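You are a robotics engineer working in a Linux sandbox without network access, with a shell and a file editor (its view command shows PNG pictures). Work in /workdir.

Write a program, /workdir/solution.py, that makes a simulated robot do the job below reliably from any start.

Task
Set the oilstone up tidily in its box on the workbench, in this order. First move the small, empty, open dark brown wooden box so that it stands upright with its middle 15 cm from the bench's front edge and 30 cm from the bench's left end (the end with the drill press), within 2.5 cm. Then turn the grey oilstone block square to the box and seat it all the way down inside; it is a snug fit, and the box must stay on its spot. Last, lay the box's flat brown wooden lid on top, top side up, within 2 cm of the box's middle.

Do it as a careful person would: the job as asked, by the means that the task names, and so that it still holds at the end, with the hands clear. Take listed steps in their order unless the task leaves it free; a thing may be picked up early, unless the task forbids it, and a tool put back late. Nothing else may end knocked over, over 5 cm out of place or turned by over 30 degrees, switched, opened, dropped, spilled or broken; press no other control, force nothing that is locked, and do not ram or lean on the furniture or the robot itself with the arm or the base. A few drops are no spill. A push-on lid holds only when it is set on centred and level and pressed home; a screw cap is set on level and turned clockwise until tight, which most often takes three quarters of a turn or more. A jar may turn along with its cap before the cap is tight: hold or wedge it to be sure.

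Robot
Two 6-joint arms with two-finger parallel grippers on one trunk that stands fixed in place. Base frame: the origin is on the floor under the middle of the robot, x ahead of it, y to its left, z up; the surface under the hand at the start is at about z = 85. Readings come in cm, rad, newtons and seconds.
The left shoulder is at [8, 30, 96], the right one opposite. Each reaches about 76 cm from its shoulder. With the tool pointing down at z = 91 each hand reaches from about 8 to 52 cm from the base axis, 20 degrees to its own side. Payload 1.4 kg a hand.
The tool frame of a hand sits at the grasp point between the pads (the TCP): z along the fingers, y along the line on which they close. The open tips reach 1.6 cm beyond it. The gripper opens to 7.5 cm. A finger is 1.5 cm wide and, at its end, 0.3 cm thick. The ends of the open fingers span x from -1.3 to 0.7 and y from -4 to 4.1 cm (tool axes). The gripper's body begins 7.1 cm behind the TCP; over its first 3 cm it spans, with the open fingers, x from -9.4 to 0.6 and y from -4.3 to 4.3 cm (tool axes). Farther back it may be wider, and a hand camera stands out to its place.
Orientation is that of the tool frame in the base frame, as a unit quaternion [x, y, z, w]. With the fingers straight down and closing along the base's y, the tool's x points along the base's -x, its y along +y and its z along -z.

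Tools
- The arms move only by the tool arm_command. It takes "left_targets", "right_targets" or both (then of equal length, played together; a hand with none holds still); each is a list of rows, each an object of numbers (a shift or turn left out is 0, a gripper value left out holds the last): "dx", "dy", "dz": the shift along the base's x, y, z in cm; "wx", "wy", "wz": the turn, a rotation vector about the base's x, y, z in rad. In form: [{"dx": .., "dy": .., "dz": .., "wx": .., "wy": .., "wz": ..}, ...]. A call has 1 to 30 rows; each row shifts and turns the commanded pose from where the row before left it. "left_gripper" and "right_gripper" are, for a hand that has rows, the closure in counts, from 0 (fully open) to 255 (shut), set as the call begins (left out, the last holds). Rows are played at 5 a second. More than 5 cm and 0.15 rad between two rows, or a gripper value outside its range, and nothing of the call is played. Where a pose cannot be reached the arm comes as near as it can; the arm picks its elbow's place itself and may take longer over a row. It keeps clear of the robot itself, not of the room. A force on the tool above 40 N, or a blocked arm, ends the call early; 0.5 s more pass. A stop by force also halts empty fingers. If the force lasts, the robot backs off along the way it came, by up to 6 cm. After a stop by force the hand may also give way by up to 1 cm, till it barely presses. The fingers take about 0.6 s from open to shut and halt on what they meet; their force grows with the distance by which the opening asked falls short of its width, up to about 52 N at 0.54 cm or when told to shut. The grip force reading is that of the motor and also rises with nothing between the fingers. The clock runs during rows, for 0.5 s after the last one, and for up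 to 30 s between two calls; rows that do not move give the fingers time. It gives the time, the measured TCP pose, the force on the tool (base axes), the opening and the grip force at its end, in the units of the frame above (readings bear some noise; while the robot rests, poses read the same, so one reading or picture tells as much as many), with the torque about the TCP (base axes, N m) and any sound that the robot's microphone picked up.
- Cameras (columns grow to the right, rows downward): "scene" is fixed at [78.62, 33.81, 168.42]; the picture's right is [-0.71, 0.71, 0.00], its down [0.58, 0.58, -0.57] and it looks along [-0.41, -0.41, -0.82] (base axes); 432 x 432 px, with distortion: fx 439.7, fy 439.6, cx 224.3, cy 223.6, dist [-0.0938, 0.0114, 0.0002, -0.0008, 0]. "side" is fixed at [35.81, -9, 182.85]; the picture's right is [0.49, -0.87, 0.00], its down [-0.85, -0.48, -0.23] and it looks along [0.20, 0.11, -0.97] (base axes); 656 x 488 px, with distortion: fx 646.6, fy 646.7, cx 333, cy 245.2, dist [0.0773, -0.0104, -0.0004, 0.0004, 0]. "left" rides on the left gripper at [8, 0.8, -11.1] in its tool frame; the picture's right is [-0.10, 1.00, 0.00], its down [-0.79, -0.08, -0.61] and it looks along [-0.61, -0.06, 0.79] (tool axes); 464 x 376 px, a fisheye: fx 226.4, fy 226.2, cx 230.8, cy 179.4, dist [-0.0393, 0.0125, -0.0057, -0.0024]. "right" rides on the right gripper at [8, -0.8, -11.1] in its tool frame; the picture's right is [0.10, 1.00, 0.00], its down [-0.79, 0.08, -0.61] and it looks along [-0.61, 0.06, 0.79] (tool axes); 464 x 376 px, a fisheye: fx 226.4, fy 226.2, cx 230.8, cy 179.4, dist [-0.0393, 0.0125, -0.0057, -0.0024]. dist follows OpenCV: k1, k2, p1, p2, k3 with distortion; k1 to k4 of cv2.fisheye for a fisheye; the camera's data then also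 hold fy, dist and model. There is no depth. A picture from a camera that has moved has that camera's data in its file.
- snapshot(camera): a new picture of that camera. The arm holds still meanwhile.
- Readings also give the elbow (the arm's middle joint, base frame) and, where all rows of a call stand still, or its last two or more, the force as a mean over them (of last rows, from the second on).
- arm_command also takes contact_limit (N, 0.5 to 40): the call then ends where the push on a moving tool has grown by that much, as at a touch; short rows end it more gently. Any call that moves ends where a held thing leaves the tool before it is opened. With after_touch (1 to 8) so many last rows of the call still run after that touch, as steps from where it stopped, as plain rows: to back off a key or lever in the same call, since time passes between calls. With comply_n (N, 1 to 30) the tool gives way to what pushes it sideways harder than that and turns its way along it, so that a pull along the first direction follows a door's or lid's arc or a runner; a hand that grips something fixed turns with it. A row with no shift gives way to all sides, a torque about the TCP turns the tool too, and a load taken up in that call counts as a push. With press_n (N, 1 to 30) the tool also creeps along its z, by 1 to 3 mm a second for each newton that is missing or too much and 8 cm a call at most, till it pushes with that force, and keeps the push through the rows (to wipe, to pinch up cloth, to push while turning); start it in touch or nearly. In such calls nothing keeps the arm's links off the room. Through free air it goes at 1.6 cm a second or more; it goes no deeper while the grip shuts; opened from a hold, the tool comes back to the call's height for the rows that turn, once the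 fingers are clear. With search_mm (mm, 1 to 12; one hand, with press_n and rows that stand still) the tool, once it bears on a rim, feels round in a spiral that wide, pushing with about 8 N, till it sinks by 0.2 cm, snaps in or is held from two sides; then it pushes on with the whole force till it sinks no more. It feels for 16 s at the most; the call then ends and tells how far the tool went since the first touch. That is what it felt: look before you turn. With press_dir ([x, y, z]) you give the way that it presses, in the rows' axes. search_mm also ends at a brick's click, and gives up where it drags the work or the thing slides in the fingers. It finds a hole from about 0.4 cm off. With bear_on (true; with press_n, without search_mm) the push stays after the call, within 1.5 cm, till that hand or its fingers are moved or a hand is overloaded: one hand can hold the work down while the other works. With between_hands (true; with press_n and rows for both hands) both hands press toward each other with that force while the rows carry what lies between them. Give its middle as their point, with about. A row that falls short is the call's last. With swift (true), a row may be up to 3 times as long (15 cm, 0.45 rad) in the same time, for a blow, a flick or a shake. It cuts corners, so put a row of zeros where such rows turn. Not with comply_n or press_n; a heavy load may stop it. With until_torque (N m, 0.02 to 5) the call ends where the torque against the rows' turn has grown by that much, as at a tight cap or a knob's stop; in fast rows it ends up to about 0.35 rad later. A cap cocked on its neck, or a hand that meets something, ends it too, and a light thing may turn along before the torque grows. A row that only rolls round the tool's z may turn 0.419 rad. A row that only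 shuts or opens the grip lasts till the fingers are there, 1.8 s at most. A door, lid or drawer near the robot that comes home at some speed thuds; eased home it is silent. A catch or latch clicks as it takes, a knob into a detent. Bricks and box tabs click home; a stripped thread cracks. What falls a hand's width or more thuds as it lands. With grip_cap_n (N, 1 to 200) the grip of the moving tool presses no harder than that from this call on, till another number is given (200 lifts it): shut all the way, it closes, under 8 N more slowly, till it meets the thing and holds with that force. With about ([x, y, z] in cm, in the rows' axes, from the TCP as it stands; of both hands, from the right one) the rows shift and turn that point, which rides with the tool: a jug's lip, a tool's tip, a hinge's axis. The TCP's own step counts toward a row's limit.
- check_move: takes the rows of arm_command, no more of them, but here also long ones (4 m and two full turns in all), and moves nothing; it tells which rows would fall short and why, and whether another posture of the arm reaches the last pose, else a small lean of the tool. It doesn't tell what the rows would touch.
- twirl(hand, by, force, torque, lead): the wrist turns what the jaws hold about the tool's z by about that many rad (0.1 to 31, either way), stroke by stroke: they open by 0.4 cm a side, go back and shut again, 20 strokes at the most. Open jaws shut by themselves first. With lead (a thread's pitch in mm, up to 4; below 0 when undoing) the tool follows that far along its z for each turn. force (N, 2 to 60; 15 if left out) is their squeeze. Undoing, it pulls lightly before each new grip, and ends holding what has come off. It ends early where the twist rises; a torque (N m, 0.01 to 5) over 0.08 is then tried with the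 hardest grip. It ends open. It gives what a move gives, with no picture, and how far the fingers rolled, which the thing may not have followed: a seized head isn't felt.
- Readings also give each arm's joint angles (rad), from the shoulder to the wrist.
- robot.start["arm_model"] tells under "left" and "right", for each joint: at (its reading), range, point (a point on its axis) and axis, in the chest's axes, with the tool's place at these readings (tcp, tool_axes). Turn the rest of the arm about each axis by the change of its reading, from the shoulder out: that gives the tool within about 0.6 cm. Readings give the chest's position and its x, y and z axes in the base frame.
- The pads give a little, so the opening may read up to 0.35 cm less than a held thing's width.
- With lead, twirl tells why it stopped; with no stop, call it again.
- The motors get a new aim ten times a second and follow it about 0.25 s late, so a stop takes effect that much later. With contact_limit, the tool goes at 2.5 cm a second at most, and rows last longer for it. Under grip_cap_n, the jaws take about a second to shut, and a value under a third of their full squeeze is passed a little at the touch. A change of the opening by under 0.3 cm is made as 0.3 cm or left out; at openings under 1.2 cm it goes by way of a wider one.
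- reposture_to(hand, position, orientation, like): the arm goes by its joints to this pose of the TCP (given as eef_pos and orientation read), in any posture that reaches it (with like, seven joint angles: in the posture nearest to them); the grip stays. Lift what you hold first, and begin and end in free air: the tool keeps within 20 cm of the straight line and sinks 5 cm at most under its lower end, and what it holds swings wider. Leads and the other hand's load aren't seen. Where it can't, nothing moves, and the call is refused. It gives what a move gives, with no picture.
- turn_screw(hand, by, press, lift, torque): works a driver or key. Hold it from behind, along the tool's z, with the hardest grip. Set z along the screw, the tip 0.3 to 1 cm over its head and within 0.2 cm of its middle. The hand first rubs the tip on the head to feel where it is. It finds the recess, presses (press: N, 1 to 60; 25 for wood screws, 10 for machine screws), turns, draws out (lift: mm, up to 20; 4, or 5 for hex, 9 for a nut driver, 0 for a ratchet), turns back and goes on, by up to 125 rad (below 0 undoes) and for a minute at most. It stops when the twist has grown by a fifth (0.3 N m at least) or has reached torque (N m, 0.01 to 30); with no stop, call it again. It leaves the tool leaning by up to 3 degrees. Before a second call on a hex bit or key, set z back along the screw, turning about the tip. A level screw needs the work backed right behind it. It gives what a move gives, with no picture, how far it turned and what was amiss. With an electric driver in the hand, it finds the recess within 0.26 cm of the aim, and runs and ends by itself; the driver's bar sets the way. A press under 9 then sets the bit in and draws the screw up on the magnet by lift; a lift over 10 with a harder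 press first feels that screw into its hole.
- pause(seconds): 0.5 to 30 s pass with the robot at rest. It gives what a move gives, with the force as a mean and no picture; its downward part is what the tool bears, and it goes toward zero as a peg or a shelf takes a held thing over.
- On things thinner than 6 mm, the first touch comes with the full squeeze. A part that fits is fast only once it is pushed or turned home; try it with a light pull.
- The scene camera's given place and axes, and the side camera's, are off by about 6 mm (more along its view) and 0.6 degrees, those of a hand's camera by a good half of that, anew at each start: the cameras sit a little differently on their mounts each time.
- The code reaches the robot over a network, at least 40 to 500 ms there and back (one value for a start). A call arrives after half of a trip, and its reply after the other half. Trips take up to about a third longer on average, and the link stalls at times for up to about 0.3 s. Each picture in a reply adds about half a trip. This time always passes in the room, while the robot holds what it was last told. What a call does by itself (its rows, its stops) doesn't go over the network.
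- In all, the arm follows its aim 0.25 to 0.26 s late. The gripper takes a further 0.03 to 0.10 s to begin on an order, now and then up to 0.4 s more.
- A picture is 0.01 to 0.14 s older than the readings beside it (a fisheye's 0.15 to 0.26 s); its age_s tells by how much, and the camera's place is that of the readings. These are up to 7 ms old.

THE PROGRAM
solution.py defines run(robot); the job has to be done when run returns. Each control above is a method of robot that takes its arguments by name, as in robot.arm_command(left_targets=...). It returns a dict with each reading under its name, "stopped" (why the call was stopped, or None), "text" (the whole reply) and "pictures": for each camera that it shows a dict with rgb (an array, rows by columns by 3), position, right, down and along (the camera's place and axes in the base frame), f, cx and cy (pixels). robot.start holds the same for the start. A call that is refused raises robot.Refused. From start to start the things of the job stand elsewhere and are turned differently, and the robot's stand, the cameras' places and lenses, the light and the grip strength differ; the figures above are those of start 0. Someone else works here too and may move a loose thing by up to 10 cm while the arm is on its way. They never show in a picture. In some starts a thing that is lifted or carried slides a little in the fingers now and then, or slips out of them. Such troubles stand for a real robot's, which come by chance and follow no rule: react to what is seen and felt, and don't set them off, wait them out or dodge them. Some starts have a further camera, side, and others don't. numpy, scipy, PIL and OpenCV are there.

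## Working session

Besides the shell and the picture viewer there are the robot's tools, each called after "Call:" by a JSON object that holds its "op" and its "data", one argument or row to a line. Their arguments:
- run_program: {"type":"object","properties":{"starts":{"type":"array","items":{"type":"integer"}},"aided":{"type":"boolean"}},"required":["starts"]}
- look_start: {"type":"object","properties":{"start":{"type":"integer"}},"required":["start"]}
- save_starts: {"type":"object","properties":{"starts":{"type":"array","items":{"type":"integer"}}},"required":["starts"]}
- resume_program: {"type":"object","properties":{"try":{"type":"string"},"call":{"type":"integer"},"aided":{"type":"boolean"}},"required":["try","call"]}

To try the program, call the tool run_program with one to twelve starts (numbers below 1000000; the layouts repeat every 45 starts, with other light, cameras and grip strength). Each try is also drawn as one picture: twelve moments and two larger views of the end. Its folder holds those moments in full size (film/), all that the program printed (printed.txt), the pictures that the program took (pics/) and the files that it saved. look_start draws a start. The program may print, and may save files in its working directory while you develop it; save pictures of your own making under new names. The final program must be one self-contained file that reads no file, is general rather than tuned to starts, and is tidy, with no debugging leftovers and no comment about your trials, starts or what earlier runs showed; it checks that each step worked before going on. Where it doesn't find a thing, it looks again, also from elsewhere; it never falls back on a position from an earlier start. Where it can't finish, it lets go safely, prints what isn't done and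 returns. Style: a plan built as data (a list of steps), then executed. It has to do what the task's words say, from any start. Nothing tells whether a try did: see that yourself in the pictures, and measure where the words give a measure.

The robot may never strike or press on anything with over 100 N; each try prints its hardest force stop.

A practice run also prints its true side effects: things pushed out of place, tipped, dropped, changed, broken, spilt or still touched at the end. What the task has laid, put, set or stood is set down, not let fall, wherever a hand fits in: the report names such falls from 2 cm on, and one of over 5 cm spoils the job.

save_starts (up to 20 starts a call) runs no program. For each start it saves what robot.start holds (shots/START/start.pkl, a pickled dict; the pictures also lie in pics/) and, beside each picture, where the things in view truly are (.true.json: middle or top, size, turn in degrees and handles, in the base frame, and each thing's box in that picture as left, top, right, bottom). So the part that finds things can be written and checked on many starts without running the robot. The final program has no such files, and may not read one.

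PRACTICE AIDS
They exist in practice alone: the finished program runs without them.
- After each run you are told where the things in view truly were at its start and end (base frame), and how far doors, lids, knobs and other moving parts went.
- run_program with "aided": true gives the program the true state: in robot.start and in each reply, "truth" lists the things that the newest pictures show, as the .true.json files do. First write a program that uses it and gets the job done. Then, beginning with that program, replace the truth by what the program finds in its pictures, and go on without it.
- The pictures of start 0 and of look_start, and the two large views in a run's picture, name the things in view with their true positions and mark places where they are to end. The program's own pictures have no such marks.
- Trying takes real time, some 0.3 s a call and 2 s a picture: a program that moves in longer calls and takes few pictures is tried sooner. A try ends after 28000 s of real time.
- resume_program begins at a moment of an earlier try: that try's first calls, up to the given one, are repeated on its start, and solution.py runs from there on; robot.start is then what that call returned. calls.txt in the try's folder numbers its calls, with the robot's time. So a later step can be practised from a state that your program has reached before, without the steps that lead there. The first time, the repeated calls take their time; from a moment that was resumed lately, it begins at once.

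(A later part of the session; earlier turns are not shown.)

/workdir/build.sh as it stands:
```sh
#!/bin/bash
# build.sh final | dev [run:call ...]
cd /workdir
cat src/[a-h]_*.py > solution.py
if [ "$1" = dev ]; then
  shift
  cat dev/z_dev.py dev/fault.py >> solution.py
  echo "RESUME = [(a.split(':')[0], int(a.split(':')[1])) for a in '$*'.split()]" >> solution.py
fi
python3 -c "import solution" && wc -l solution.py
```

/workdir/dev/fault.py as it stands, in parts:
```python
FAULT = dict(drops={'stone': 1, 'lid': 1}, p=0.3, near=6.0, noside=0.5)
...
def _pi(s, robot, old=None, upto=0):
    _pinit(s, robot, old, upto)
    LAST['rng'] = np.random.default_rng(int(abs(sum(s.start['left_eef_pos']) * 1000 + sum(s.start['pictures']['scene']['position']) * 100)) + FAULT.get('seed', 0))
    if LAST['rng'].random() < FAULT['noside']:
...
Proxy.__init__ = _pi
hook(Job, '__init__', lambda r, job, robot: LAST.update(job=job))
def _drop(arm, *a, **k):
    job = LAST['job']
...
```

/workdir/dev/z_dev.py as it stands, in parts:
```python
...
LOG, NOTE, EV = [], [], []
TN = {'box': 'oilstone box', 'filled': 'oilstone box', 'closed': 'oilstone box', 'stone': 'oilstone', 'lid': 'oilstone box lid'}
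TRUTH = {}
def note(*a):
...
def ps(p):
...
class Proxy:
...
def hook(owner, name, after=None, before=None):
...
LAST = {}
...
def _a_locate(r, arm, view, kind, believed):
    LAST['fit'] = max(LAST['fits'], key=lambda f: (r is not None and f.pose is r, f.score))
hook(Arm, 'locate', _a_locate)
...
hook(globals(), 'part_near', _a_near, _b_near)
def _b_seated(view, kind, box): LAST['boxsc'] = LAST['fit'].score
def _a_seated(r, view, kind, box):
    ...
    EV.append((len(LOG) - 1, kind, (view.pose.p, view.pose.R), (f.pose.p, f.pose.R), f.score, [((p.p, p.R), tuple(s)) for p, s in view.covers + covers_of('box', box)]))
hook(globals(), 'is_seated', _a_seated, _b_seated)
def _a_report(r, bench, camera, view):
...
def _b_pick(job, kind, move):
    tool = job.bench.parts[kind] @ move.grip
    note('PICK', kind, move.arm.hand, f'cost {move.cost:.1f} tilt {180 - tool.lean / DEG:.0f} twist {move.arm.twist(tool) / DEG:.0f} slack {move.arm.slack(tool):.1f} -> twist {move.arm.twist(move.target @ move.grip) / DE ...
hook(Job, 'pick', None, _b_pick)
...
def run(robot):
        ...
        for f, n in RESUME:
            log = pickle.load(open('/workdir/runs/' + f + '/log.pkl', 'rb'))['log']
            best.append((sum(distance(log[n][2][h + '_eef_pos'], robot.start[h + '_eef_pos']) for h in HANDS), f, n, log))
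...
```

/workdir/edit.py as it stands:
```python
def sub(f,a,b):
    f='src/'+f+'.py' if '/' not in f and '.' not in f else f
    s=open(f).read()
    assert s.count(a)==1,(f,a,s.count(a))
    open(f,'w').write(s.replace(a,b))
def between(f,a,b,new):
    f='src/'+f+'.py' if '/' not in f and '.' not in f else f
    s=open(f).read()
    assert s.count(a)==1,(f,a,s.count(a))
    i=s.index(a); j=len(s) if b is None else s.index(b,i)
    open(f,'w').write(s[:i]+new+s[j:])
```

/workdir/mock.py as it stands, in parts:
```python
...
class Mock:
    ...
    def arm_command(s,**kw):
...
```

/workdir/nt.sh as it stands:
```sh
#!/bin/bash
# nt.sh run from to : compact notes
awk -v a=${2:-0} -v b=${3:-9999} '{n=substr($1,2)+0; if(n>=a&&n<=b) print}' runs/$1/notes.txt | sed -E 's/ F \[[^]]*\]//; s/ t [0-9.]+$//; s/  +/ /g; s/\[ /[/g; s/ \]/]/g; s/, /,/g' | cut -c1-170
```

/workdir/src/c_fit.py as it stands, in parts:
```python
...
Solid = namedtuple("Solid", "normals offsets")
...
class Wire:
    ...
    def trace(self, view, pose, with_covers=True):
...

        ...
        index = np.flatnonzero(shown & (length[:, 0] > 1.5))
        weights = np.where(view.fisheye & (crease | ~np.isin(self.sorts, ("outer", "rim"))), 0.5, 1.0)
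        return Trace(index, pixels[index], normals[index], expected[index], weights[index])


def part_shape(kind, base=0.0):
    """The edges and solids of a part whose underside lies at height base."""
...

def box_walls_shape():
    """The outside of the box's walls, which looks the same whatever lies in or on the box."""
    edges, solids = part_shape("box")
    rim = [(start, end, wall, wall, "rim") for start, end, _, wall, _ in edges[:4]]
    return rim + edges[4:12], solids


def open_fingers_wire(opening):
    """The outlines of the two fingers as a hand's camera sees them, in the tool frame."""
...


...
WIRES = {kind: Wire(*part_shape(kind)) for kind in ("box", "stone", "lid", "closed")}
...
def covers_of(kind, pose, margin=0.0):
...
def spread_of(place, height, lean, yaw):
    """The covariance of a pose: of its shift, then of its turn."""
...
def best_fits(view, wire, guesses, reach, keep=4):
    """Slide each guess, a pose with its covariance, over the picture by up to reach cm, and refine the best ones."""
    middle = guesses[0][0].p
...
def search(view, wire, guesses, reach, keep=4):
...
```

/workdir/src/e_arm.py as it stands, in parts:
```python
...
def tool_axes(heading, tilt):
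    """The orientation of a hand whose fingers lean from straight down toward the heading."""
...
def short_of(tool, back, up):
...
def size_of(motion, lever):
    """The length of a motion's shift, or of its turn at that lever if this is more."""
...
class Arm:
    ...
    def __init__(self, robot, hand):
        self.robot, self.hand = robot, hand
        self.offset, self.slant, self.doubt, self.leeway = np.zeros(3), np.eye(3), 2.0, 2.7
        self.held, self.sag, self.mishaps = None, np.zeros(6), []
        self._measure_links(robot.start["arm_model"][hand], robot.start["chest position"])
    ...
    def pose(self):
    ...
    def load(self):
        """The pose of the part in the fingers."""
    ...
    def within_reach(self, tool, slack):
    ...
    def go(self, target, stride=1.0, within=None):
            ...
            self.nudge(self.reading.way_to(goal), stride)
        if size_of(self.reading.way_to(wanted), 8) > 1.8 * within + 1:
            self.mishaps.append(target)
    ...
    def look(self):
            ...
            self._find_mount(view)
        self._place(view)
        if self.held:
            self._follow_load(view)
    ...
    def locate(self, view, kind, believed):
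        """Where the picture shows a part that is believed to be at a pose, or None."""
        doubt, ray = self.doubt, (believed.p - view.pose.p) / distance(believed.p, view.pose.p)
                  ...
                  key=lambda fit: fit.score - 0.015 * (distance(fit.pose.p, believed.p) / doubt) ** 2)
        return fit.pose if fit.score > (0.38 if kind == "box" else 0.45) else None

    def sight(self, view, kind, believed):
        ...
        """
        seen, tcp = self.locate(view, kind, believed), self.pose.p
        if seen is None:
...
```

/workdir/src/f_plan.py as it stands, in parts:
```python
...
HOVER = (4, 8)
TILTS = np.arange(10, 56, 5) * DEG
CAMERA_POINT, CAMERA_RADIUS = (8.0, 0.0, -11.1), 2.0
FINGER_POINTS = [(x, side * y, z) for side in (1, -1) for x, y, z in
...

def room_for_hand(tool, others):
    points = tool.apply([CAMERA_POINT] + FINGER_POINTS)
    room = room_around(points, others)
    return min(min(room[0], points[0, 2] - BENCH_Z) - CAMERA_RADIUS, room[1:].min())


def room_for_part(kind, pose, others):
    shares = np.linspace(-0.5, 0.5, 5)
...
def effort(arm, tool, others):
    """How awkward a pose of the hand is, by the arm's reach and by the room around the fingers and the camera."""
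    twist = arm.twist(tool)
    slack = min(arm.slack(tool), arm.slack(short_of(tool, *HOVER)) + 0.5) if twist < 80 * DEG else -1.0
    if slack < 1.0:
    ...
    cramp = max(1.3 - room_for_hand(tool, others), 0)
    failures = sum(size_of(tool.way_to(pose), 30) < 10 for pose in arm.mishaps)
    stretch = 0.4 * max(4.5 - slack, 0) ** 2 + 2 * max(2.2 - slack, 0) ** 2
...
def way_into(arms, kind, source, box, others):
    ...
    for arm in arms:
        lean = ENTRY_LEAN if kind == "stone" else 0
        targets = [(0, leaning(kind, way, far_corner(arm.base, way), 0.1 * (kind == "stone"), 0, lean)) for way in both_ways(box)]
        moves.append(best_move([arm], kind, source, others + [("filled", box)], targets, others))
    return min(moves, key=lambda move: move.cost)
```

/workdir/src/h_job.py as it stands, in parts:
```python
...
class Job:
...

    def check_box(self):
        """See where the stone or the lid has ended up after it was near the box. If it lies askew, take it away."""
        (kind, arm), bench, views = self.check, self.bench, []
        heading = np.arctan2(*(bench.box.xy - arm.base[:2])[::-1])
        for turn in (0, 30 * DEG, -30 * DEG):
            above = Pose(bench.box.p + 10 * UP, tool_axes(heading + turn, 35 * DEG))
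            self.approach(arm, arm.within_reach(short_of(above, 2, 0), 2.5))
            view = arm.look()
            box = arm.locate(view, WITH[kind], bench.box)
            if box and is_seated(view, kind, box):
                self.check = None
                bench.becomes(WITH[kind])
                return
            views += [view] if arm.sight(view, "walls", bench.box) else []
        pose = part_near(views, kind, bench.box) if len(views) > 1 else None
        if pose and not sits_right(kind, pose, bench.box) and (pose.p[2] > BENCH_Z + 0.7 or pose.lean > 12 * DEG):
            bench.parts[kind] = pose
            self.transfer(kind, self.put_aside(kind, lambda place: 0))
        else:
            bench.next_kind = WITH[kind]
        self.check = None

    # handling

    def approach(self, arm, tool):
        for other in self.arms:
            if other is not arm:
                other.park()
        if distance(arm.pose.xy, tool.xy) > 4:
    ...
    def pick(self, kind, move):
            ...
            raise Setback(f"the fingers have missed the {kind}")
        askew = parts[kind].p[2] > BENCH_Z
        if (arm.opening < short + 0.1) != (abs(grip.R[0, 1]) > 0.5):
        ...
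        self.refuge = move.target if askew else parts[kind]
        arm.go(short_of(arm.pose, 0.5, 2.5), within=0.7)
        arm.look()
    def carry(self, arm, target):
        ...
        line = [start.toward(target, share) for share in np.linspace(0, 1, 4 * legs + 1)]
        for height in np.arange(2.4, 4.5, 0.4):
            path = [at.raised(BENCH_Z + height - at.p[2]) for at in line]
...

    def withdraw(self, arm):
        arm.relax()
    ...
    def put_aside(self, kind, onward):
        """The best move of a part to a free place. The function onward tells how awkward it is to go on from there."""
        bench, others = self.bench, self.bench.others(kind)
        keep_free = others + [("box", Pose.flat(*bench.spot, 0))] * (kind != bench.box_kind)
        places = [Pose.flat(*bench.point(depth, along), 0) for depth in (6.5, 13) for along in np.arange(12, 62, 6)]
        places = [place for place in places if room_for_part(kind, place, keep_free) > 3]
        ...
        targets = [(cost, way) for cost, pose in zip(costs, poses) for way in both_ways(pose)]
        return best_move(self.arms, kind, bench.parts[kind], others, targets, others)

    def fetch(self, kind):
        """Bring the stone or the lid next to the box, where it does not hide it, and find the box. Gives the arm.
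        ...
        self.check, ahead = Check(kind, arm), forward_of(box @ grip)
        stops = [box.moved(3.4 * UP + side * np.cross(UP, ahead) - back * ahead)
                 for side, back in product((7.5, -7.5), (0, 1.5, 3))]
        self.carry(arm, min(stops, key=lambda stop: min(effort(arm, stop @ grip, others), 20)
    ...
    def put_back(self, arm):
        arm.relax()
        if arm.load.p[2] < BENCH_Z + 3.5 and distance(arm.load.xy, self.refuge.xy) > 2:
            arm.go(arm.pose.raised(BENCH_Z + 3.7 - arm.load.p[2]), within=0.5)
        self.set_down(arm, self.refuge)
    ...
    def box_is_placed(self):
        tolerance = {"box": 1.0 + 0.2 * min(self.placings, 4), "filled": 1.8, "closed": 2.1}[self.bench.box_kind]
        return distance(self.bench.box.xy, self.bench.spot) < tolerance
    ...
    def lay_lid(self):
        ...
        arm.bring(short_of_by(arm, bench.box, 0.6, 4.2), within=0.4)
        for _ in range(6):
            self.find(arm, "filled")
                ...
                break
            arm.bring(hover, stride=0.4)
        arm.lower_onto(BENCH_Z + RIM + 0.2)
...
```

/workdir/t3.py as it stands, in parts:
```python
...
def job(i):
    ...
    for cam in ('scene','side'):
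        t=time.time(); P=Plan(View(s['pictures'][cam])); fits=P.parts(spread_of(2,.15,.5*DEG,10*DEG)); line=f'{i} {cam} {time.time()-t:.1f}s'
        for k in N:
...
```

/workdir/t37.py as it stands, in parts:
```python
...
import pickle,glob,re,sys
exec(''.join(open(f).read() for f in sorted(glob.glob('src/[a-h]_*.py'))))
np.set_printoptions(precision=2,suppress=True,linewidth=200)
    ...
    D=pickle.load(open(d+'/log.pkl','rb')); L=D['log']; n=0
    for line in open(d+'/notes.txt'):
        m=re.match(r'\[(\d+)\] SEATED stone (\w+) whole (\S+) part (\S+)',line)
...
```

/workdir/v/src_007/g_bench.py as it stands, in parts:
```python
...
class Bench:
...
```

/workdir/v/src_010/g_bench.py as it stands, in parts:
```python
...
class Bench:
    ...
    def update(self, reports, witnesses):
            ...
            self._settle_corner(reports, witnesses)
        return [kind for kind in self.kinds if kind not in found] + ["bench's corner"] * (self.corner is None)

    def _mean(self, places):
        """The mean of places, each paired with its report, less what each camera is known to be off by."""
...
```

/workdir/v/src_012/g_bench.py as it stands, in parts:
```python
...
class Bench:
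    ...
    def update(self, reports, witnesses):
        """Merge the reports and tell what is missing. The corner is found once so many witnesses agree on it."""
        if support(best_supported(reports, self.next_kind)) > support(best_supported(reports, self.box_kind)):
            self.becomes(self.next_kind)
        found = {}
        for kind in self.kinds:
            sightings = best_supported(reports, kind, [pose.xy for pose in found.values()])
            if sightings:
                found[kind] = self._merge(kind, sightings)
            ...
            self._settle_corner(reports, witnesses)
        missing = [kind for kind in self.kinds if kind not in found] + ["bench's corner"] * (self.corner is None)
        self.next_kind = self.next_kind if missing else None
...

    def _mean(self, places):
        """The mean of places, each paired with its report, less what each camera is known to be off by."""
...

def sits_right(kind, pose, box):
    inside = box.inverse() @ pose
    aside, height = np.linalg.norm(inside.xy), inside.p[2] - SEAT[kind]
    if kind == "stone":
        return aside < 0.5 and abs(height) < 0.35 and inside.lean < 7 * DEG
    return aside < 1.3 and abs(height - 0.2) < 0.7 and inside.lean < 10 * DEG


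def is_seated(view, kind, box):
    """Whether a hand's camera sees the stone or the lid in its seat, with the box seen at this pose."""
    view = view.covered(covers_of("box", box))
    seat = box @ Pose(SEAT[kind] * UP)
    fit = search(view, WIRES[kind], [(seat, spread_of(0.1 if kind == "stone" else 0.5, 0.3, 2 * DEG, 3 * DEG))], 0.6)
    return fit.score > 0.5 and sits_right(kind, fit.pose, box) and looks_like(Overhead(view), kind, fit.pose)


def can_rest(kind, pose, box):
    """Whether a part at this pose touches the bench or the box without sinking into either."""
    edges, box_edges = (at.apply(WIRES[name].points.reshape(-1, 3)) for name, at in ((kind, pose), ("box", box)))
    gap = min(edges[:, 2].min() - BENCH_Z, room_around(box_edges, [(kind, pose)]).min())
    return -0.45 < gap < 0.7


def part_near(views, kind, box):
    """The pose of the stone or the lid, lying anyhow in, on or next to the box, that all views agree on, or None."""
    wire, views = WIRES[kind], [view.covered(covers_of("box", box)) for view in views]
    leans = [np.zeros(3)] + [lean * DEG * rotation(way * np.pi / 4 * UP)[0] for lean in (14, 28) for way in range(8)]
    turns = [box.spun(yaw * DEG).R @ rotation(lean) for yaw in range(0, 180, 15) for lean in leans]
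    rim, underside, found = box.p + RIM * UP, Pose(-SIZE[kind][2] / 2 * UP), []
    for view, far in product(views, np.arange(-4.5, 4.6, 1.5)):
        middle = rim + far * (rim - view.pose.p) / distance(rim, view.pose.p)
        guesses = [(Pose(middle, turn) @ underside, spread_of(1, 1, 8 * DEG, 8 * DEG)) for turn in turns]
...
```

```bash
cd /workdir && ./nt.sh 023_start16 77 92 | cut -c1-200; tail -8 runs/023_start14/printed.txt
```

```text
[77] snap right box:[60.5,3.2,86.3],-133,t0 stone:[60.5,3.2,86.8],47,t0 lid:[55.9,-24.8,87.6],145,t1
[77] LOAD lid sc 0.77 d [-0.07 0.06 0.05] rot [-0.2 0.2 -0.1] at [55.73 -25.24 87.17] y147.7 l0.5
[78] cmd r [0. 0. 2.23] [0. 0. -0.] -> [55.27,-23.81,92.57] op 6.38 
[78] miss [-0.06 0.06 -0.05] [0.1 -0.1 0.1]
[79] cmd r [-0.5 6.32 -0.05] [-1. 0. 16.] -> [54.82,-17.28,92.63] op 6.38 
[80] cmd r [-0.44 6.03 -0.11] [-1.4 0.5 16.] -> [54.22,-11.23,91.97] op 6.38 
[81] cmd r [-0.18 6.23 0.55] [-0.8 -0.8 15.5] -> [54.15,-5.08,92.53] op 6.38 
[82] cmd r [-0.41 6.35 -0.01] [-1.2 0.3 15.9] -> [53.81,1.45,92.74] op 6.38 
[83] cmd r [-0.32 6.12 -1.22] [-1.2 0.1 15.7] -> [53.61,7.38,91.97] op 6.38 
[84] snap right box:[60.5,3.2,86.3],-133,t0 stone:[60.5,3.2,86.8],47,t0 lid:[54.3,5.9,88.6],-136,t3
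[84] LOAD lid sc 0.65 d [0. 0. 0.] rot [0. 0. 0.] at [54.08 6.75 88.84] y-132.9 l0.8
[84] SIGHT right filled sc 0.66 d [0.12 1.68 1.] rot [4.5 -3.1 4.4] off [-0.05 -1.18 -1.46] slant [0.7 4. 0.]
[84] SETBACK the filled is not where it was
[85] cmd r [0.29 -0.28 0.88] [0.8 -1. -0.5] -> [53.71,7.31,91.99] op 6.38 
[86] cmd r [0. -0. 0.52] [0. 0. 0.] -> [53.62,7.28,92.56] op 6.38 
[86] miss [0.09 0.03 -0.05] [0.3 -0.3 -0.]
[87] cmd r [0.25 -7.68 -0.05] [1.7 -0.5 -19.8] -> [53.74,-0.26,92.2] op 6.38 
[88] cmd r [0.36 -7.8 0.31] [2.1 -0.4 -19.9] -> [54.21,-8.1,92.72] op 6.38 
[89] cmd r [0.19 -7.62 -0.21] [1.5 0.2 -19.8] -> [54.51,-15.74,92.62] op 6.38 
[90] cmd r [0.28 -7.64 -2.1] [1.8 -0.1 -19.4] -> [54.42,-23.46,91.23] op 6.38 
[91] snap right box:[60.8,1.9,86.3],-118,t0 stone:[60.8,1.8,86.8],62,t0 lid:[55.1,-24.2,88.6],145,t1
[91] LOAD lid sc 0.74 d [0. 0. 0.] rot [0. 0. 0.] at [54.97 -24.9 88.08] y147.8 l0.7
[92] cmd r [0.96 -0.34 -2.08] [-0.4 0.5 -0.3] -> [55.46,-23.74,89.17] op 6.38 
[92] miss [-0.08 -0.02 -0.05] [-0.3 0.3 0.2]
[92] LOWER gap 1.06
(no side camera)
(dropped stone [1.5 1.4 6. ] )
Setback: the stone has left the fingers
(dropped lid [0.5 0.5 3.6] )
Setback: the lid has left the fingers
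The oilstone is set up in its box.
calls 180
```

```bash
cd /workdir && cp -r src v/src_023 && cat > e1.py <<'EOF'
from edit import *
# the walls: only the foot and the upright edges
between('c_fit','def box_walls_shape','def open_fingers_wire','''def box_walls_shape():
    """The foot and the upright edges of the box, which look the same whatever lies in or on it."""
    edges, solids = part_shape("box")
    return edges[4:12], solids


''')
sub('c_fit','''(crease | ~np.isin(self.sorts, ("outer", "rim")))''','''(crease | (self.sorts != "outer"))''')
sub('c_fit','''    """Slide each guess, a pose with its covariance, over the picture by up to reach cm, and refine the best ones."""''',
 '''    """Slide each guess, a pose with its covariance, over the picture by up to reach cm, and refine the best."""''')
# arm
sub('e_arm','''self.doubt, self.leeway = np.zeros(3), np.eye(3), 2.0, 2.7
        self.held, self.sag, self.mishaps = None, np.zeros(6), []''','''self.doubt, self.leeway = np.zeros(3), np.eye(3), 2.0, 4.2
        self.held, self.sag, self.lost_reach, self.mishaps = None, np.zeros(6), 0.0, []''')
sub('e_arm','''        if size_of(self.reading.way_to(wanted), 8) > 1.8 * within + 1:''',
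'''        if size_of(self.reading.way_to(goal), 8) > 1.8 * within + 1 or distance(goal.p, wanted.p) > 4 * within:''')
sub('e_arm','''        """Where the picture shows a part that is believed to be at a pose, or None."""''',
'''        """The fit that the picture gives for a part that is believed to be at a pose, or None."""''')
sub('e_arm','''        return fit.pose if fit.score > (0.38 if kind == "box" else 0.45) else None''','''        return fit if fit.score > (0.38 if kind == "box" else 0.45) else None''')
between('e_arm','''        seen, tcp = self.locate(view, kind, believed), self.pose.p''','''        self._place(view)
        return believed.spun''','''        fit, tcp = self.locate(view, kind, believed), self.pose.p
        if fit is None:
            return None
        seen = fit.pose
        upright = rotation(np.cross(seen.R[:, 2], believed.R[:, 2]))
        offset = self.offset + believed.p - tcp - upright @ (seen.p - tcp)
        if np.linalg.norm((offset + 0.5 * UP) * (1, 1, 1.4)) > self.leeway:
            self.leeway += 0.15
            return None
        self.offset, self.slant, self.doubt = offset, upright @ self.slant, 0.3
        self.lost_reach = max(self.slack(self.pose) - self.slack(self.reading), 0)
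''')
# grips
sub('f_plan','TILTS = np.arange(10, 56, 5) * DEG','TILTS = np.arange(10, 71, 5) * DEG')
sub('f_plan','(8.0, 0.0, -11.1), 2.0','(8.0, 0.0, -11.1), 2.4')
between('f_plan','def room_for_hand','def room_for_part','''def room_for_hand(tool, others):
    room = room_around(tool.apply([CAMERA_POINT] + FINGER_POINTS), others)
    return min(room[0] - CAMERA_RADIUS, room[1:].min())


''')
between('f_plan','''    twist = arm.twist(tool)
''','''    failures = sum(''','''    twist, headroom = arm.twist(tool), tool.apply(CAMERA_POINT)[2] - CAMERA_RADIUS - BENCH_Z
    if twist > 80 * DEG or headroom < 0.5:
        return np.inf
    slack = min(arm.slack(tool), arm.slack(short_of(tool, *HOVER)) + 0.5) - arm.lost_reach
    if slack < 1.0:
        return np.inf
    cramp = max(1.3 - min(room_for_hand(tool, others), headroom), 0)
''')
sub('f_plan','''        lean = ENTRY_LEAN if kind == "stone" else 0
        targets = [(0, leaning(kind, way, far_corner(arm.base, way), 0.1 * (kind == "stone"), 0, lean)) for way in both_ways(box)]
''','''        beyond, lean = (0.1, ENTRY_LEAN) if kind == "stone" else (0, 0)
        targets = [(0, leaning(kind, way, far_corner(arm.base, way), beyond, 0, lean)) for way in both_ways(box)]
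''')
EOF
python3 e1.py; grep -n "headroom" -B3 -A8 src/f_plan.py | head -40
```

```text
49-
50-def effort(arm, tool, others):
51-    """How awkward a pose of the hand is, by the arm's reach and by the room around the fingers and the camera."""
52:    twist, headroom = arm.twist(tool), tool.apply(CAMERA_POINT)[2] - CAMERA_RADIUS - BENCH_Z
53:    if twist > 80 * DEG or headroom < 0.5:
54-        return np.inf
55-    slack = min(arm.slack(tool), arm.slack(short_of(tool, *HOVER)) + 0.5) - arm.lost_reach
56-    if slack < 1.0:
57-        return np.inf
58:    cramp = max(1.3 - min(room_for_hand(tool, others), headroom), 0)
59-    failures = sum(size_of(tool.way_to(pose), 30) < 10 for pose in arm.mishaps)
60-    stretch = 0.4 * max(4.5 - slack, 0) ** 2 + 2 * max(2.2 - slack, 0) ** 2
61-    return (twist / (50 * DEG)) ** 2 + stretch + 8 * cramp ** 2 + 2 * failures ** 2
62-
63-
64-def best_move(arms, kind, source, near_source, targets, near_target):
65-    """The easiest way for one hand to take a part from source to one of the targets, each a cost and a pose."""
66-    best = Move(np.inf, None, None, None)
```

```bash
cd /workdir && cat > e2.py <<'EOF'
from edit import *
sub('f_plan','CAMERA_POINT, CAMERA_RADIUS = (8.0, 0.0, -11.1), 2.4','CAMERA_POINTS, CAMERA_RADIUS = [(8.0, 1.5, -11.1), (8.0, -1.5, -11.1)], 2.0')
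between('f_plan','def room_for_hand','def room_for_part','''def room_for_hand(tool, others):
    room = room_around(tool.apply(CAMERA_POINTS + FINGER_POINTS), others)
    return min(room[:2].min() - CAMERA_RADIUS, room[2:].min())


''')
between('f_plan','''    twist, headroom = arm''','''    return (twist / (50''','''    twist, headroom = arm.twist(tool), tool.apply(CAMERA_POINTS)[:, 2].min() - CAMERA_RADIUS - BENCH_Z
    if twist > 80 * DEG or headroom < 0.3:
        return np.inf
    slack = min(arm.slack(tool), arm.slack(short_of(tool, *HOVER)) + 0.5)
    if slack < 1.0:
        return np.inf
    stretch = 0.4 * max(4.5 + arm.lost_reach - slack, 0) ** 2 + 2 * max(2.2 + arm.lost_reach - slack, 0) ** 2
    cramp = max(1.3 - min(room_for_hand(tool, others), headroom), 0)
    failures = sum(size_of(tool.way_to(pose), 30) < 10 for pose in arm.mishaps)
''')
# bench
between('g_bench','''        """Merge the reports and tell''','''        found = {}''','''        """Merge the reports and tell what is missing. The corner is found once so many witnesses agree on it."""
        changed = best_supported(reports, self.next_kind)
        if support(changed) > support(best_supported(reports, self.box_kind)):
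            self.parts[self.box_kind] = self._merge(self.next_kind, changed)
            self.not_seen.append((self.next_kind, self.box.xy))
            raise Setback("the box needs another look")
''')
between('g_bench','''        missing = [kind for kind in self.kinds if kind not in found]''','''    def _mean''','''        return [kind for kind in self.kinds if kind not in found] + ["bench's corner"] * (self.corner is None)

''')
between('g_bench','def sits_right','def can_rest','''def sits_right(kind, pose, box):
    inside = box.inverse() @ pose
    aside, height = np.linalg.norm(inside.xy), inside.p[2] - SEAT[kind]
    if kind == "stone":
        return aside < 0.5 and abs(height) < 0.35 and inside.lean < 7 * DEG
    return aside < 1.5 and abs(height - 0.2) < 0.7 and inside.lean < 12 * DEG


def box_under(view, lid):
    """Where the box stands under a lid that lies on it, as seen from its foot."""
    below, spread = Pose.flat(*lid.xy, lid.yaw, lid.p[2] - RIM - 0.25), spread_of(0.7, 0.4, 1.5 * DEG, 4 * DEG)
    guesses = [(below.moved((x, y, 0), turn * DEG * UP), spread)
               for x, y, turn in product((-2, -1, 0, 1, 2), (-2, -1, 0, 1, 2), (-10, 0, 10))]
    box = search(view.covered(covers_of("lid", lid, 0.05)), WIRES["walls"], guesses, 0.9).pose
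    ray = box.p - view.pose.p
    return box.moved(ray * (below.p[2] - box.p[2]) / ray[2])


def is_seated(view, kind, whole):
    """Whether a hand's camera sees the stone or the lid in its seat, given the fit of the box together with it."""
    box, seat = whole.pose, whole.pose @ Pose(SEAT[kind] * UP)
    spread = spread_of(0.1 if kind == "stone" else 0.5, 0.3, 2 * DEG, 3 * DEG)
    part = search(view.covered(covers_of("box", box)), WIRES[kind], [(seat, spread)], 0.6)
    if part.score < 0.5 or not looks_like(Overhead(view), kind, part.pose):
        return False
    if kind == "stone":
        return whole.score > 0.56 and sits_right(kind, part.pose, box)
    return sits_right(kind, part.pose, box_under(view, part.pose))


''')
between('h_job','''    def check_box''','''    # handling''','''    def check_box(self):
        """See where the stone or the lid has ended up after it was taken to the box. If it lies askew, take it away.

        If the box is not there, the next survey also looks for it with the part in its seat.
        """
        (kind, arm), bench, views = self.check, self.bench, []
        heading = np.arctan2(*(bench.box.xy - arm.base[:2])[::-1])
        for turn in (0, 30 * DEG, -30 * DEG):
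            above = Pose(bench.box.p + 10 * UP, tool_axes(heading + turn, 35 * DEG))
            self.approach(arm, arm.within_reach(short_of(above, 2, 0), 2.5 + arm.lost_reach))
            view = arm.look()
            whole = arm.locate(view, WITH[kind], bench.box)
            if whole and distance(whole.pose.p, bench.box.p) < 2.4 and is_seated(view, kind, whole):
                return self.confirm(kind)
            views += [view] if arm.sight(view, "walls", bench.box) else []
        bench.next_kind = WITH[kind] if len(views) < 2 else None
        pose = None if bench.next_kind else part_near(views, kind, bench.box)
        if pose and sits_right(kind, pose, bench.box):
            self.confirm(kind)
        elif pose and is_askew(pose):
            bench.parts[kind] = pose
            self.transfer(kind, self.put_aside(kind, lambda place: 0))

    def confirm(self, kind):
        self.check = None
        self.bench.becomes(WITH[kind])

''')
sub('g_bench','''def box_under''','''def is_askew(pose):
    return pose.p[2] > BENCH_Z + 0.7 or pose.lean > 12 * DEG


def box_under''')
sub('h_job','askew = parts[kind].p[2] > BENCH_Z','askew = is_askew(parts[kind])')
sub('h_job','arm.go(short_of(arm.pose, 0.5, 2.5), within=0.7)','arm.go(short_of(arm.pose, 0.5, 3.2 if askew else 2.5), within=0.7)')
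between('h_job','''        for height in np.arange(2.4, 4.5, 0.4):''','''    def withdraw''','''        for height in np.arange(2.4, 4.9, 0.4):
            path = [at.raised(BENCH_Z + height - at.p[2]) for at in line]
            if all(min(room_for_part(kind, at, others), room_for_hand(at @ grip, others)) > 1.6 for at in path):
                break
        if path[0].p[2] > start.p[2] + 0.5:
            arm.bring(path[0], within=0.5)
        for pose in (path[4::4] if path[-1].p[2] > target.p[2] + 1 else path[4:-1:4]) + [target]:
            arm.bring(pose, stride=1.6)

    def set_down(self, arm, place):
        kind = arm.held.kind
        self.carry(arm, short_of_by(arm, place, 1.0, 2.4))
        arm.look()
        arm.bring(short_of_by(arm, place, 0.3, 1.0), within=0.3)
        arm.lower_onto(place.p[2])
        self.bench.parts[kind] = Pose.flat(*arm.load.xy, arm.load.yaw)
        self.withdraw(arm)

''')
sub('h_job','''        """The best move of a part to a free place. The function onward tells how awkward it is to go on from there."""''',
'''        """The best move of a part to a free place. The function onward tells how awkward it is to go on from there.

        A part that lies askew may need so flat a hand that it has to be set down on its far edge.
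        """''')
sub('h_job','''        return best_move(self.arms, kind, bench.parts[kind], others, targets, others)

    def fetch''','''        if is_askew(bench.parts[kind]):
            targets += [(cost + 2, way.moved(1.1 * UP, (0, 20 * DEG, 0))) for cost, way in targets]
        return best_move(self.arms, kind, bench.parts[kind], others, targets, others)

    def fetch''')
sub('h_job','''        stops = [box.moved(3.4 * UP + side * np.cross(UP, ahead) - back * ahead)
                 for side, back in product((7.5, -7.5), (0, 1.5, 3))]''','''        stops = [box.moved(3.9 * UP + side * np.cross(UP, ahead) - back * ahead)
                 for side, back in product((8, -8), (0, 1.5, 3))]''')
sub('h_job','''        if arm.load.p[2] < BENCH_Z + 3.5 and distance(arm.load.xy, self.refuge.xy) > 2:
            arm.go(arm.pose.raised(BENCH_Z + 3.7 - arm.load.p[2]), within=0.5)''','''        if arm.load.p[2] < BENCH_Z + 3.9 and distance(arm.load.xy, self.refuge.xy) > 2:
            arm.go(arm.pose.raised(BENCH_Z + 4.2 - arm.load.p[2]), within=0.5)''')
sub('h_job','"filled": 1.8, "closed": 2.1}','"filled": 1.6, "closed": 2.0}')
between('h_job','''        for _ in range(6):''','''            arm.bring(hover''','''        for attempt in range(8):
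            self.find(arm, "filled")
            hover = leaning("lid", bench.box, near, 0.15, 0.65, 3 * DEG)
            if size_of(arm.load.way_to(hover) * (1, 1, 0.4, 1, 1, 1), 4) < max(0.13, 0.03 * attempt):
                break
''')
# dev hooks
f='dev/z_dev.py'
sub(f,'(r is not None and f.pose is r, f.score)','(f is r, f.score)')
between(f,'def _b_seated','hook(globals(), \'is_seated\'','''def _b_seated(view, kind, whole): LAST['parts'] = []; LAST['under'] = None
hook(globals(), 'search', lambda r, *a, **k: LAST.get('parts', []).append(r))
hook(globals(), 'box_under', lambda r, *a: LAST.update(under=r))
def _a_seated(r, view, kind, whole):
    box = whole.pose; f = LAST['parts'][0]; u = LAST['under']
    note('SEATED', kind, r, f"whole {whole.score:.2f} part {f.score:.2f}", ps(box.inverse() @ f.pose), f"far {distance(box.p, LAST['job'].bench.box.p):.1f}", 'tint', Overhead(view).top_tints(kind, f.pose), '' if u is None else f"under {LAST['parts'][-1].score:.2f} {f.pose.p - u.p} l{(u.inverse() @ f.pose).lean / DEG:.0f}")
    EV.append((len(LOG) - 1, kind, (view.pose.p, view.pose.R), (f.pose.p, f.pose.R), f.score, [((p.p, p.R), tuple(s)) for p, s in view.covers + covers_of('box', box)]))
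hook(Job, '__init__', lambda r, job, robot: LAST.update(job=job))
''')
sub(f,"slack {move.arm.slack(move.target @ move.grip):.1f}'","slack {move.arm.slack(move.target @ move.grip):.1f} lost {move.arm.lost_reach:.1f}'")
sub('dev/fault.py',"hook(Job, '__init__', lambda r, job, robot: LAST.update(job=job))\n","")
EOF
python3 e2.py && cat > t38.py <<'EOF'
# box_under on the logged lid checks
import pickle,glob,re,sys,time
exec(''.join(open(f).read() for f in sorted(glob.glob('src/[a-h]_*.py'))))
np.set_printoptions(precision=2,suppress=True,linewidth=200)
for d in sorted(sum([glob.glob(p) for p in sys.argv[1:]],[])):
    D=pickle.load(open(d+'/log.pkl','rb')); L=D['log']
    for line in open(d+'/notes.txt'):
        m=re.match(r'\[(\d+)\] SEATED lid (True) whole (\S+)',line)
        if not m: continue
        i=int(m[1]); T={t['name']:t for t in L[i][2].get('truth') or [] if 'centre' in t}
        tb,tl=T['oilstone box'],T['oilstone box lid']; true=np.subtract(tl['centre'],tb['centre'])
        e=[e for e in D['ev'] if e[0]==i and e[1]=='lid'][0]
        v=View(L[i][2]['pictures'][L[i][1]['camera']]); v.pose=Pose(*e[2]); cov=[(Pose(*p),Solid(*s)) for p,s in e[5]]; v.covers=cov[:3]; lid=Pose(*e[3])
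        t=time.time(); u=box_under(v,lid); rel=lid.p-u.p
        print(f'{d[5:]} {i} true {true[:2]} z{tl["centre"][2]} t{tl.get("tilt")} rel {rel} {np.linalg.norm(rel[:2]):.2f} err {np.linalg.norm(rel[:2]-true[:2]):.2f} lean {(u.inverse()@lid).lean/DEG:.0f}',sits_right('lid',lid,u),f'{time.time()-t:.1f}s',flush=True)
EOF
OMP_NUM_THREADS=1 python3 t38.py 'runs/011*' 'runs/012*' 'runs/023*'
```

```text
011_start11 104 true [-0.1  0.3] z88.5 t5 rel [-0.12  0.01  2.95] 0.13 err 0.29 lean 3 True 0.2s
011_start15 103 true [0.3 0.3] z88.5 t5 rel [-0.1  -0.15  2.95] 0.18 err 0.60 lean 1 True 0.1s
011_start17 101 true [ 0.  -0.2] z88.2 t0 rel [ 0.04 -0.15  2.95] 0.16 err 0.06 lean 1 True 0.1s
011_start24 129 true [0.3 0.4] z88.5 t5 rel [-0.13  0.07  2.95] 0.15 err 0.54 lean 4 True 0.1s
011_start4 189 true [0.2 0.6] z88.7 t6 rel [-0.32  0.09  2.95] 0.33 err 0.73 lean 3 True 0.1s
011_start9 104 true [0.2 0.4] z88.5 t5 rel [-0.16  0.05  2.95] 0.17 err 0.50 lean 4 True 0.1s
012_start0 109 true [0.1 0. ] z88.2 t0 rel [-0.05 -0.04  2.95] 0.06 err 0.15 lean 2 True 0.1s
012_start1 165 true [0.2 0.2] z88.5 t4 rel [0.05 0.16 2.95] 0.17 err 0.15 lean 5 True 0.1s
012_start2 113 true [0.1 0. ] z88.2 t0 rel [-0.07 -0.15  2.95] 0.17 err 0.23 lean 1 True 0.1s
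012_start3 153 true [0.2 0.1] z88.5 t5 rel [-0.05  0.11  2.95] 0.12 err 0.26 lean 5 True 0.1s
012_start5 106 true [-0.1  0.6] z88.7 t6 rel [-0.31  0.06  2.95] 0.32 err 0.58 lean 5 True 0.1s
012_start6 97 true [0.2 0.1] z88.5 t4 rel [-0.01 -0.23  2.95] 0.23 err 0.39 lean 1 True 0.1s
012_start7 100 true [ 0.1 -0.1] z88.2 t0 rel [-0.03 -0.15  2.95] 0.15 err 0.14 lean 2 True 0.1s
012_start8 107 true [0.1 0.1] z88.2 t0 rel [-0.15 -0.11  2.95] 0.18 err 0.32 lean 2 True 0.1s
023_start10 102 true [-0.5  0.6] z88.6 t6 rel [-0.31  0.5   2.95] 0.59 err 0.22 lean 6 True 0.1s
023_start12 96 true [ 0.2 -0.3] z88.5 t5 rel [-0.08 -0.29  2.95] 0.30 err 0.29 lean 3 True 0.1s
023_start14 176 true [-1.2  0.4] z88.6 t7 rel [-1.    0.21  2.95] 1.02 err 0.28 lean 6 True 0.1s
023_start16 167 true [0. 0.] z88.2 t0 rel [-0.15 -0.21  2.95] 0.26 err 0.26 lean 6 True 0.1s
```

```bash
cd /workdir && python3 - <<'EOF'
from edit import *
sub('g_bench','aside < 1.5 and','aside < 1.35 and')
open('dev/fault_drop.py','w').write('''FAULT = dict(drops={'stone': 1, 'lid': 1}, p=0.45, near=2.5, noside=0.5, shift={'stone': (0.3, 2.0), 'lid': (1.5, 3.3)}, seed=1)
_pinit = Proxy.__init__
def _pi(s, robot, old=None, upto=0):
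    _pinit(s, robot, old, upto)
    LAST['rng'] = np.random.default_rng(int(abs(sum(s.start['left_eef_pos']) * 1000 + sum(s.start['pictures']['scene']['position']) * 100)) + FAULT.get('seed', 0))
    if LAST['rng'].random() < FAULT['noside']:
        s.start['pictures'].pop('side', None); print('(no side camera)')
Proxy.__init__ = _pi
def _drop(arm, *a, **k):
    job, rng = LAST['job'], LAST['rng']
    if arm.held and FAULT['drops'].get(arm.held.kind) and job.check and distance(arm.load.xy, job.bench.box.xy) < FAULT['near'] and arm.load.p[2] > BENCH_Z + 3.2 and rng.random() < FAULT['p']:
        kind = arm.held.kind; FAULT['drops'][kind] -= 1
        a = rng.uniform(0, 7); to = job.bench.box.xy + rng.uniform(*FAULT['shift'][kind]) * np.array([np.cos(a), np.sin(a)])
        arm.go(arm.pose.moved(np.r_[to - arm.load.xy, max(0, BENCH_Z + 4.0 - arm.load.p[2])]))
        rel = job.bench.box.inverse() @ arm.load
        print('(dropped', kind, rel.p.round(1), ')'); note('FAULT drop', kind, ps(rel))
        arm.robot.arm_command(**{arm.hand + '_targets': [dict(dx=0, dy=0, dz=0, wx=0, wy=0, wz=0)] * 4, arm.hand + '_gripper': 0})
        arm.held, arm.opening = None, 0.0
        raise Setback(f"the {kind} has left the fingers")
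hook(Arm, 'nudge', None, _drop)
''')
open('dev/fault.py','w').write('')
EOF
./build.sh dev && (OMP_NUM_THREADS=1 timeout 550 python3 mock.py 0 plain perch beside lidoff > v/m1.txt 2>&1 & OMP_NUM_THREADS=1 timeout 550 python3 mock.py 3 perch2 lidlean boxmoved filledmoved > v/m2.txt 2>&1; wait; cat v/m1.txt v/m2.txt | cut -c1-200)
```

```text
1513 solution.py
== plain
The oilstone is set up in its box.
calls 100
{'box': [-0.2, -0.0, 0.0], 'stone': [-0.2, -0.0, 0.5], 'lid': [-0.3, -0.1, 2.7]}
== perch
Setback: the stone has left the fingers
The oilstone is set up in its box.
calls 150
{'box': [-0.2, -0.0, 0.0], 'stone': [-0.2, -0.0, 0.5], 'lid': [-0.2, -0.1, 2.7]}
== beside
Setback: the stone has left the fingers
The oilstone is set up in its box.
calls 126
{'box': [-0.2, -0.0, 0.0], 'stone': [-0.2, -0.0, 0.5], 'lid': [-0.3, -0.1, 2.7]}
== lidoff
Setback: the lid has left the fingers
The oilstone is set up in its box.
calls 152
{'box': [-0.2, -0.0, 0.0], 'stone': [-0.2, -0.0, 0.5], 'lid': [-0.3, 0.1, 2.7]}
== perch2
Setback: the stone has left the fingers
The oilstone is set up in its box.
calls 176
{'box': [-0.3, 0.1, 0.0], 'stone': [-0.3, 0.1, 0.5], 'lid': [-0.5, 0.2, 2.7]}
== lidlean
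Setback: the lid has left the fingers
Setback: the lid is not where it was
Setback: the filled is not where it was
The oilstone is set up in its box.
calls 240
{'box': [-0.3, 0.1, 0.0], 'stone': [-0.3, 0.1, 0.5], 'lid': [-0.5, 0.1, 2.7]}
== boxmoved
Setback: the box is not where it was
The oilstone is set up in its box.
calls 193
{'box': [-0.4, 0.0, 0.0], 'stone': [-0.4, 0.0, 0.5], 'lid': [-0.5, 0.1, 2.7]}
== filledmoved
The oilstone is set up in its box.
calls 152
{'box': [-0.4, 0.1, 0.0], 'stone': [-0.4, 0.1, 0.5], 'lid': [-0.5, 0.1, 2.7]}
```

```bash
cd /workdir && cp dev/fault_drop.py dev/fault.py && ./build.sh dev
```

```text
1533 solution.py
```

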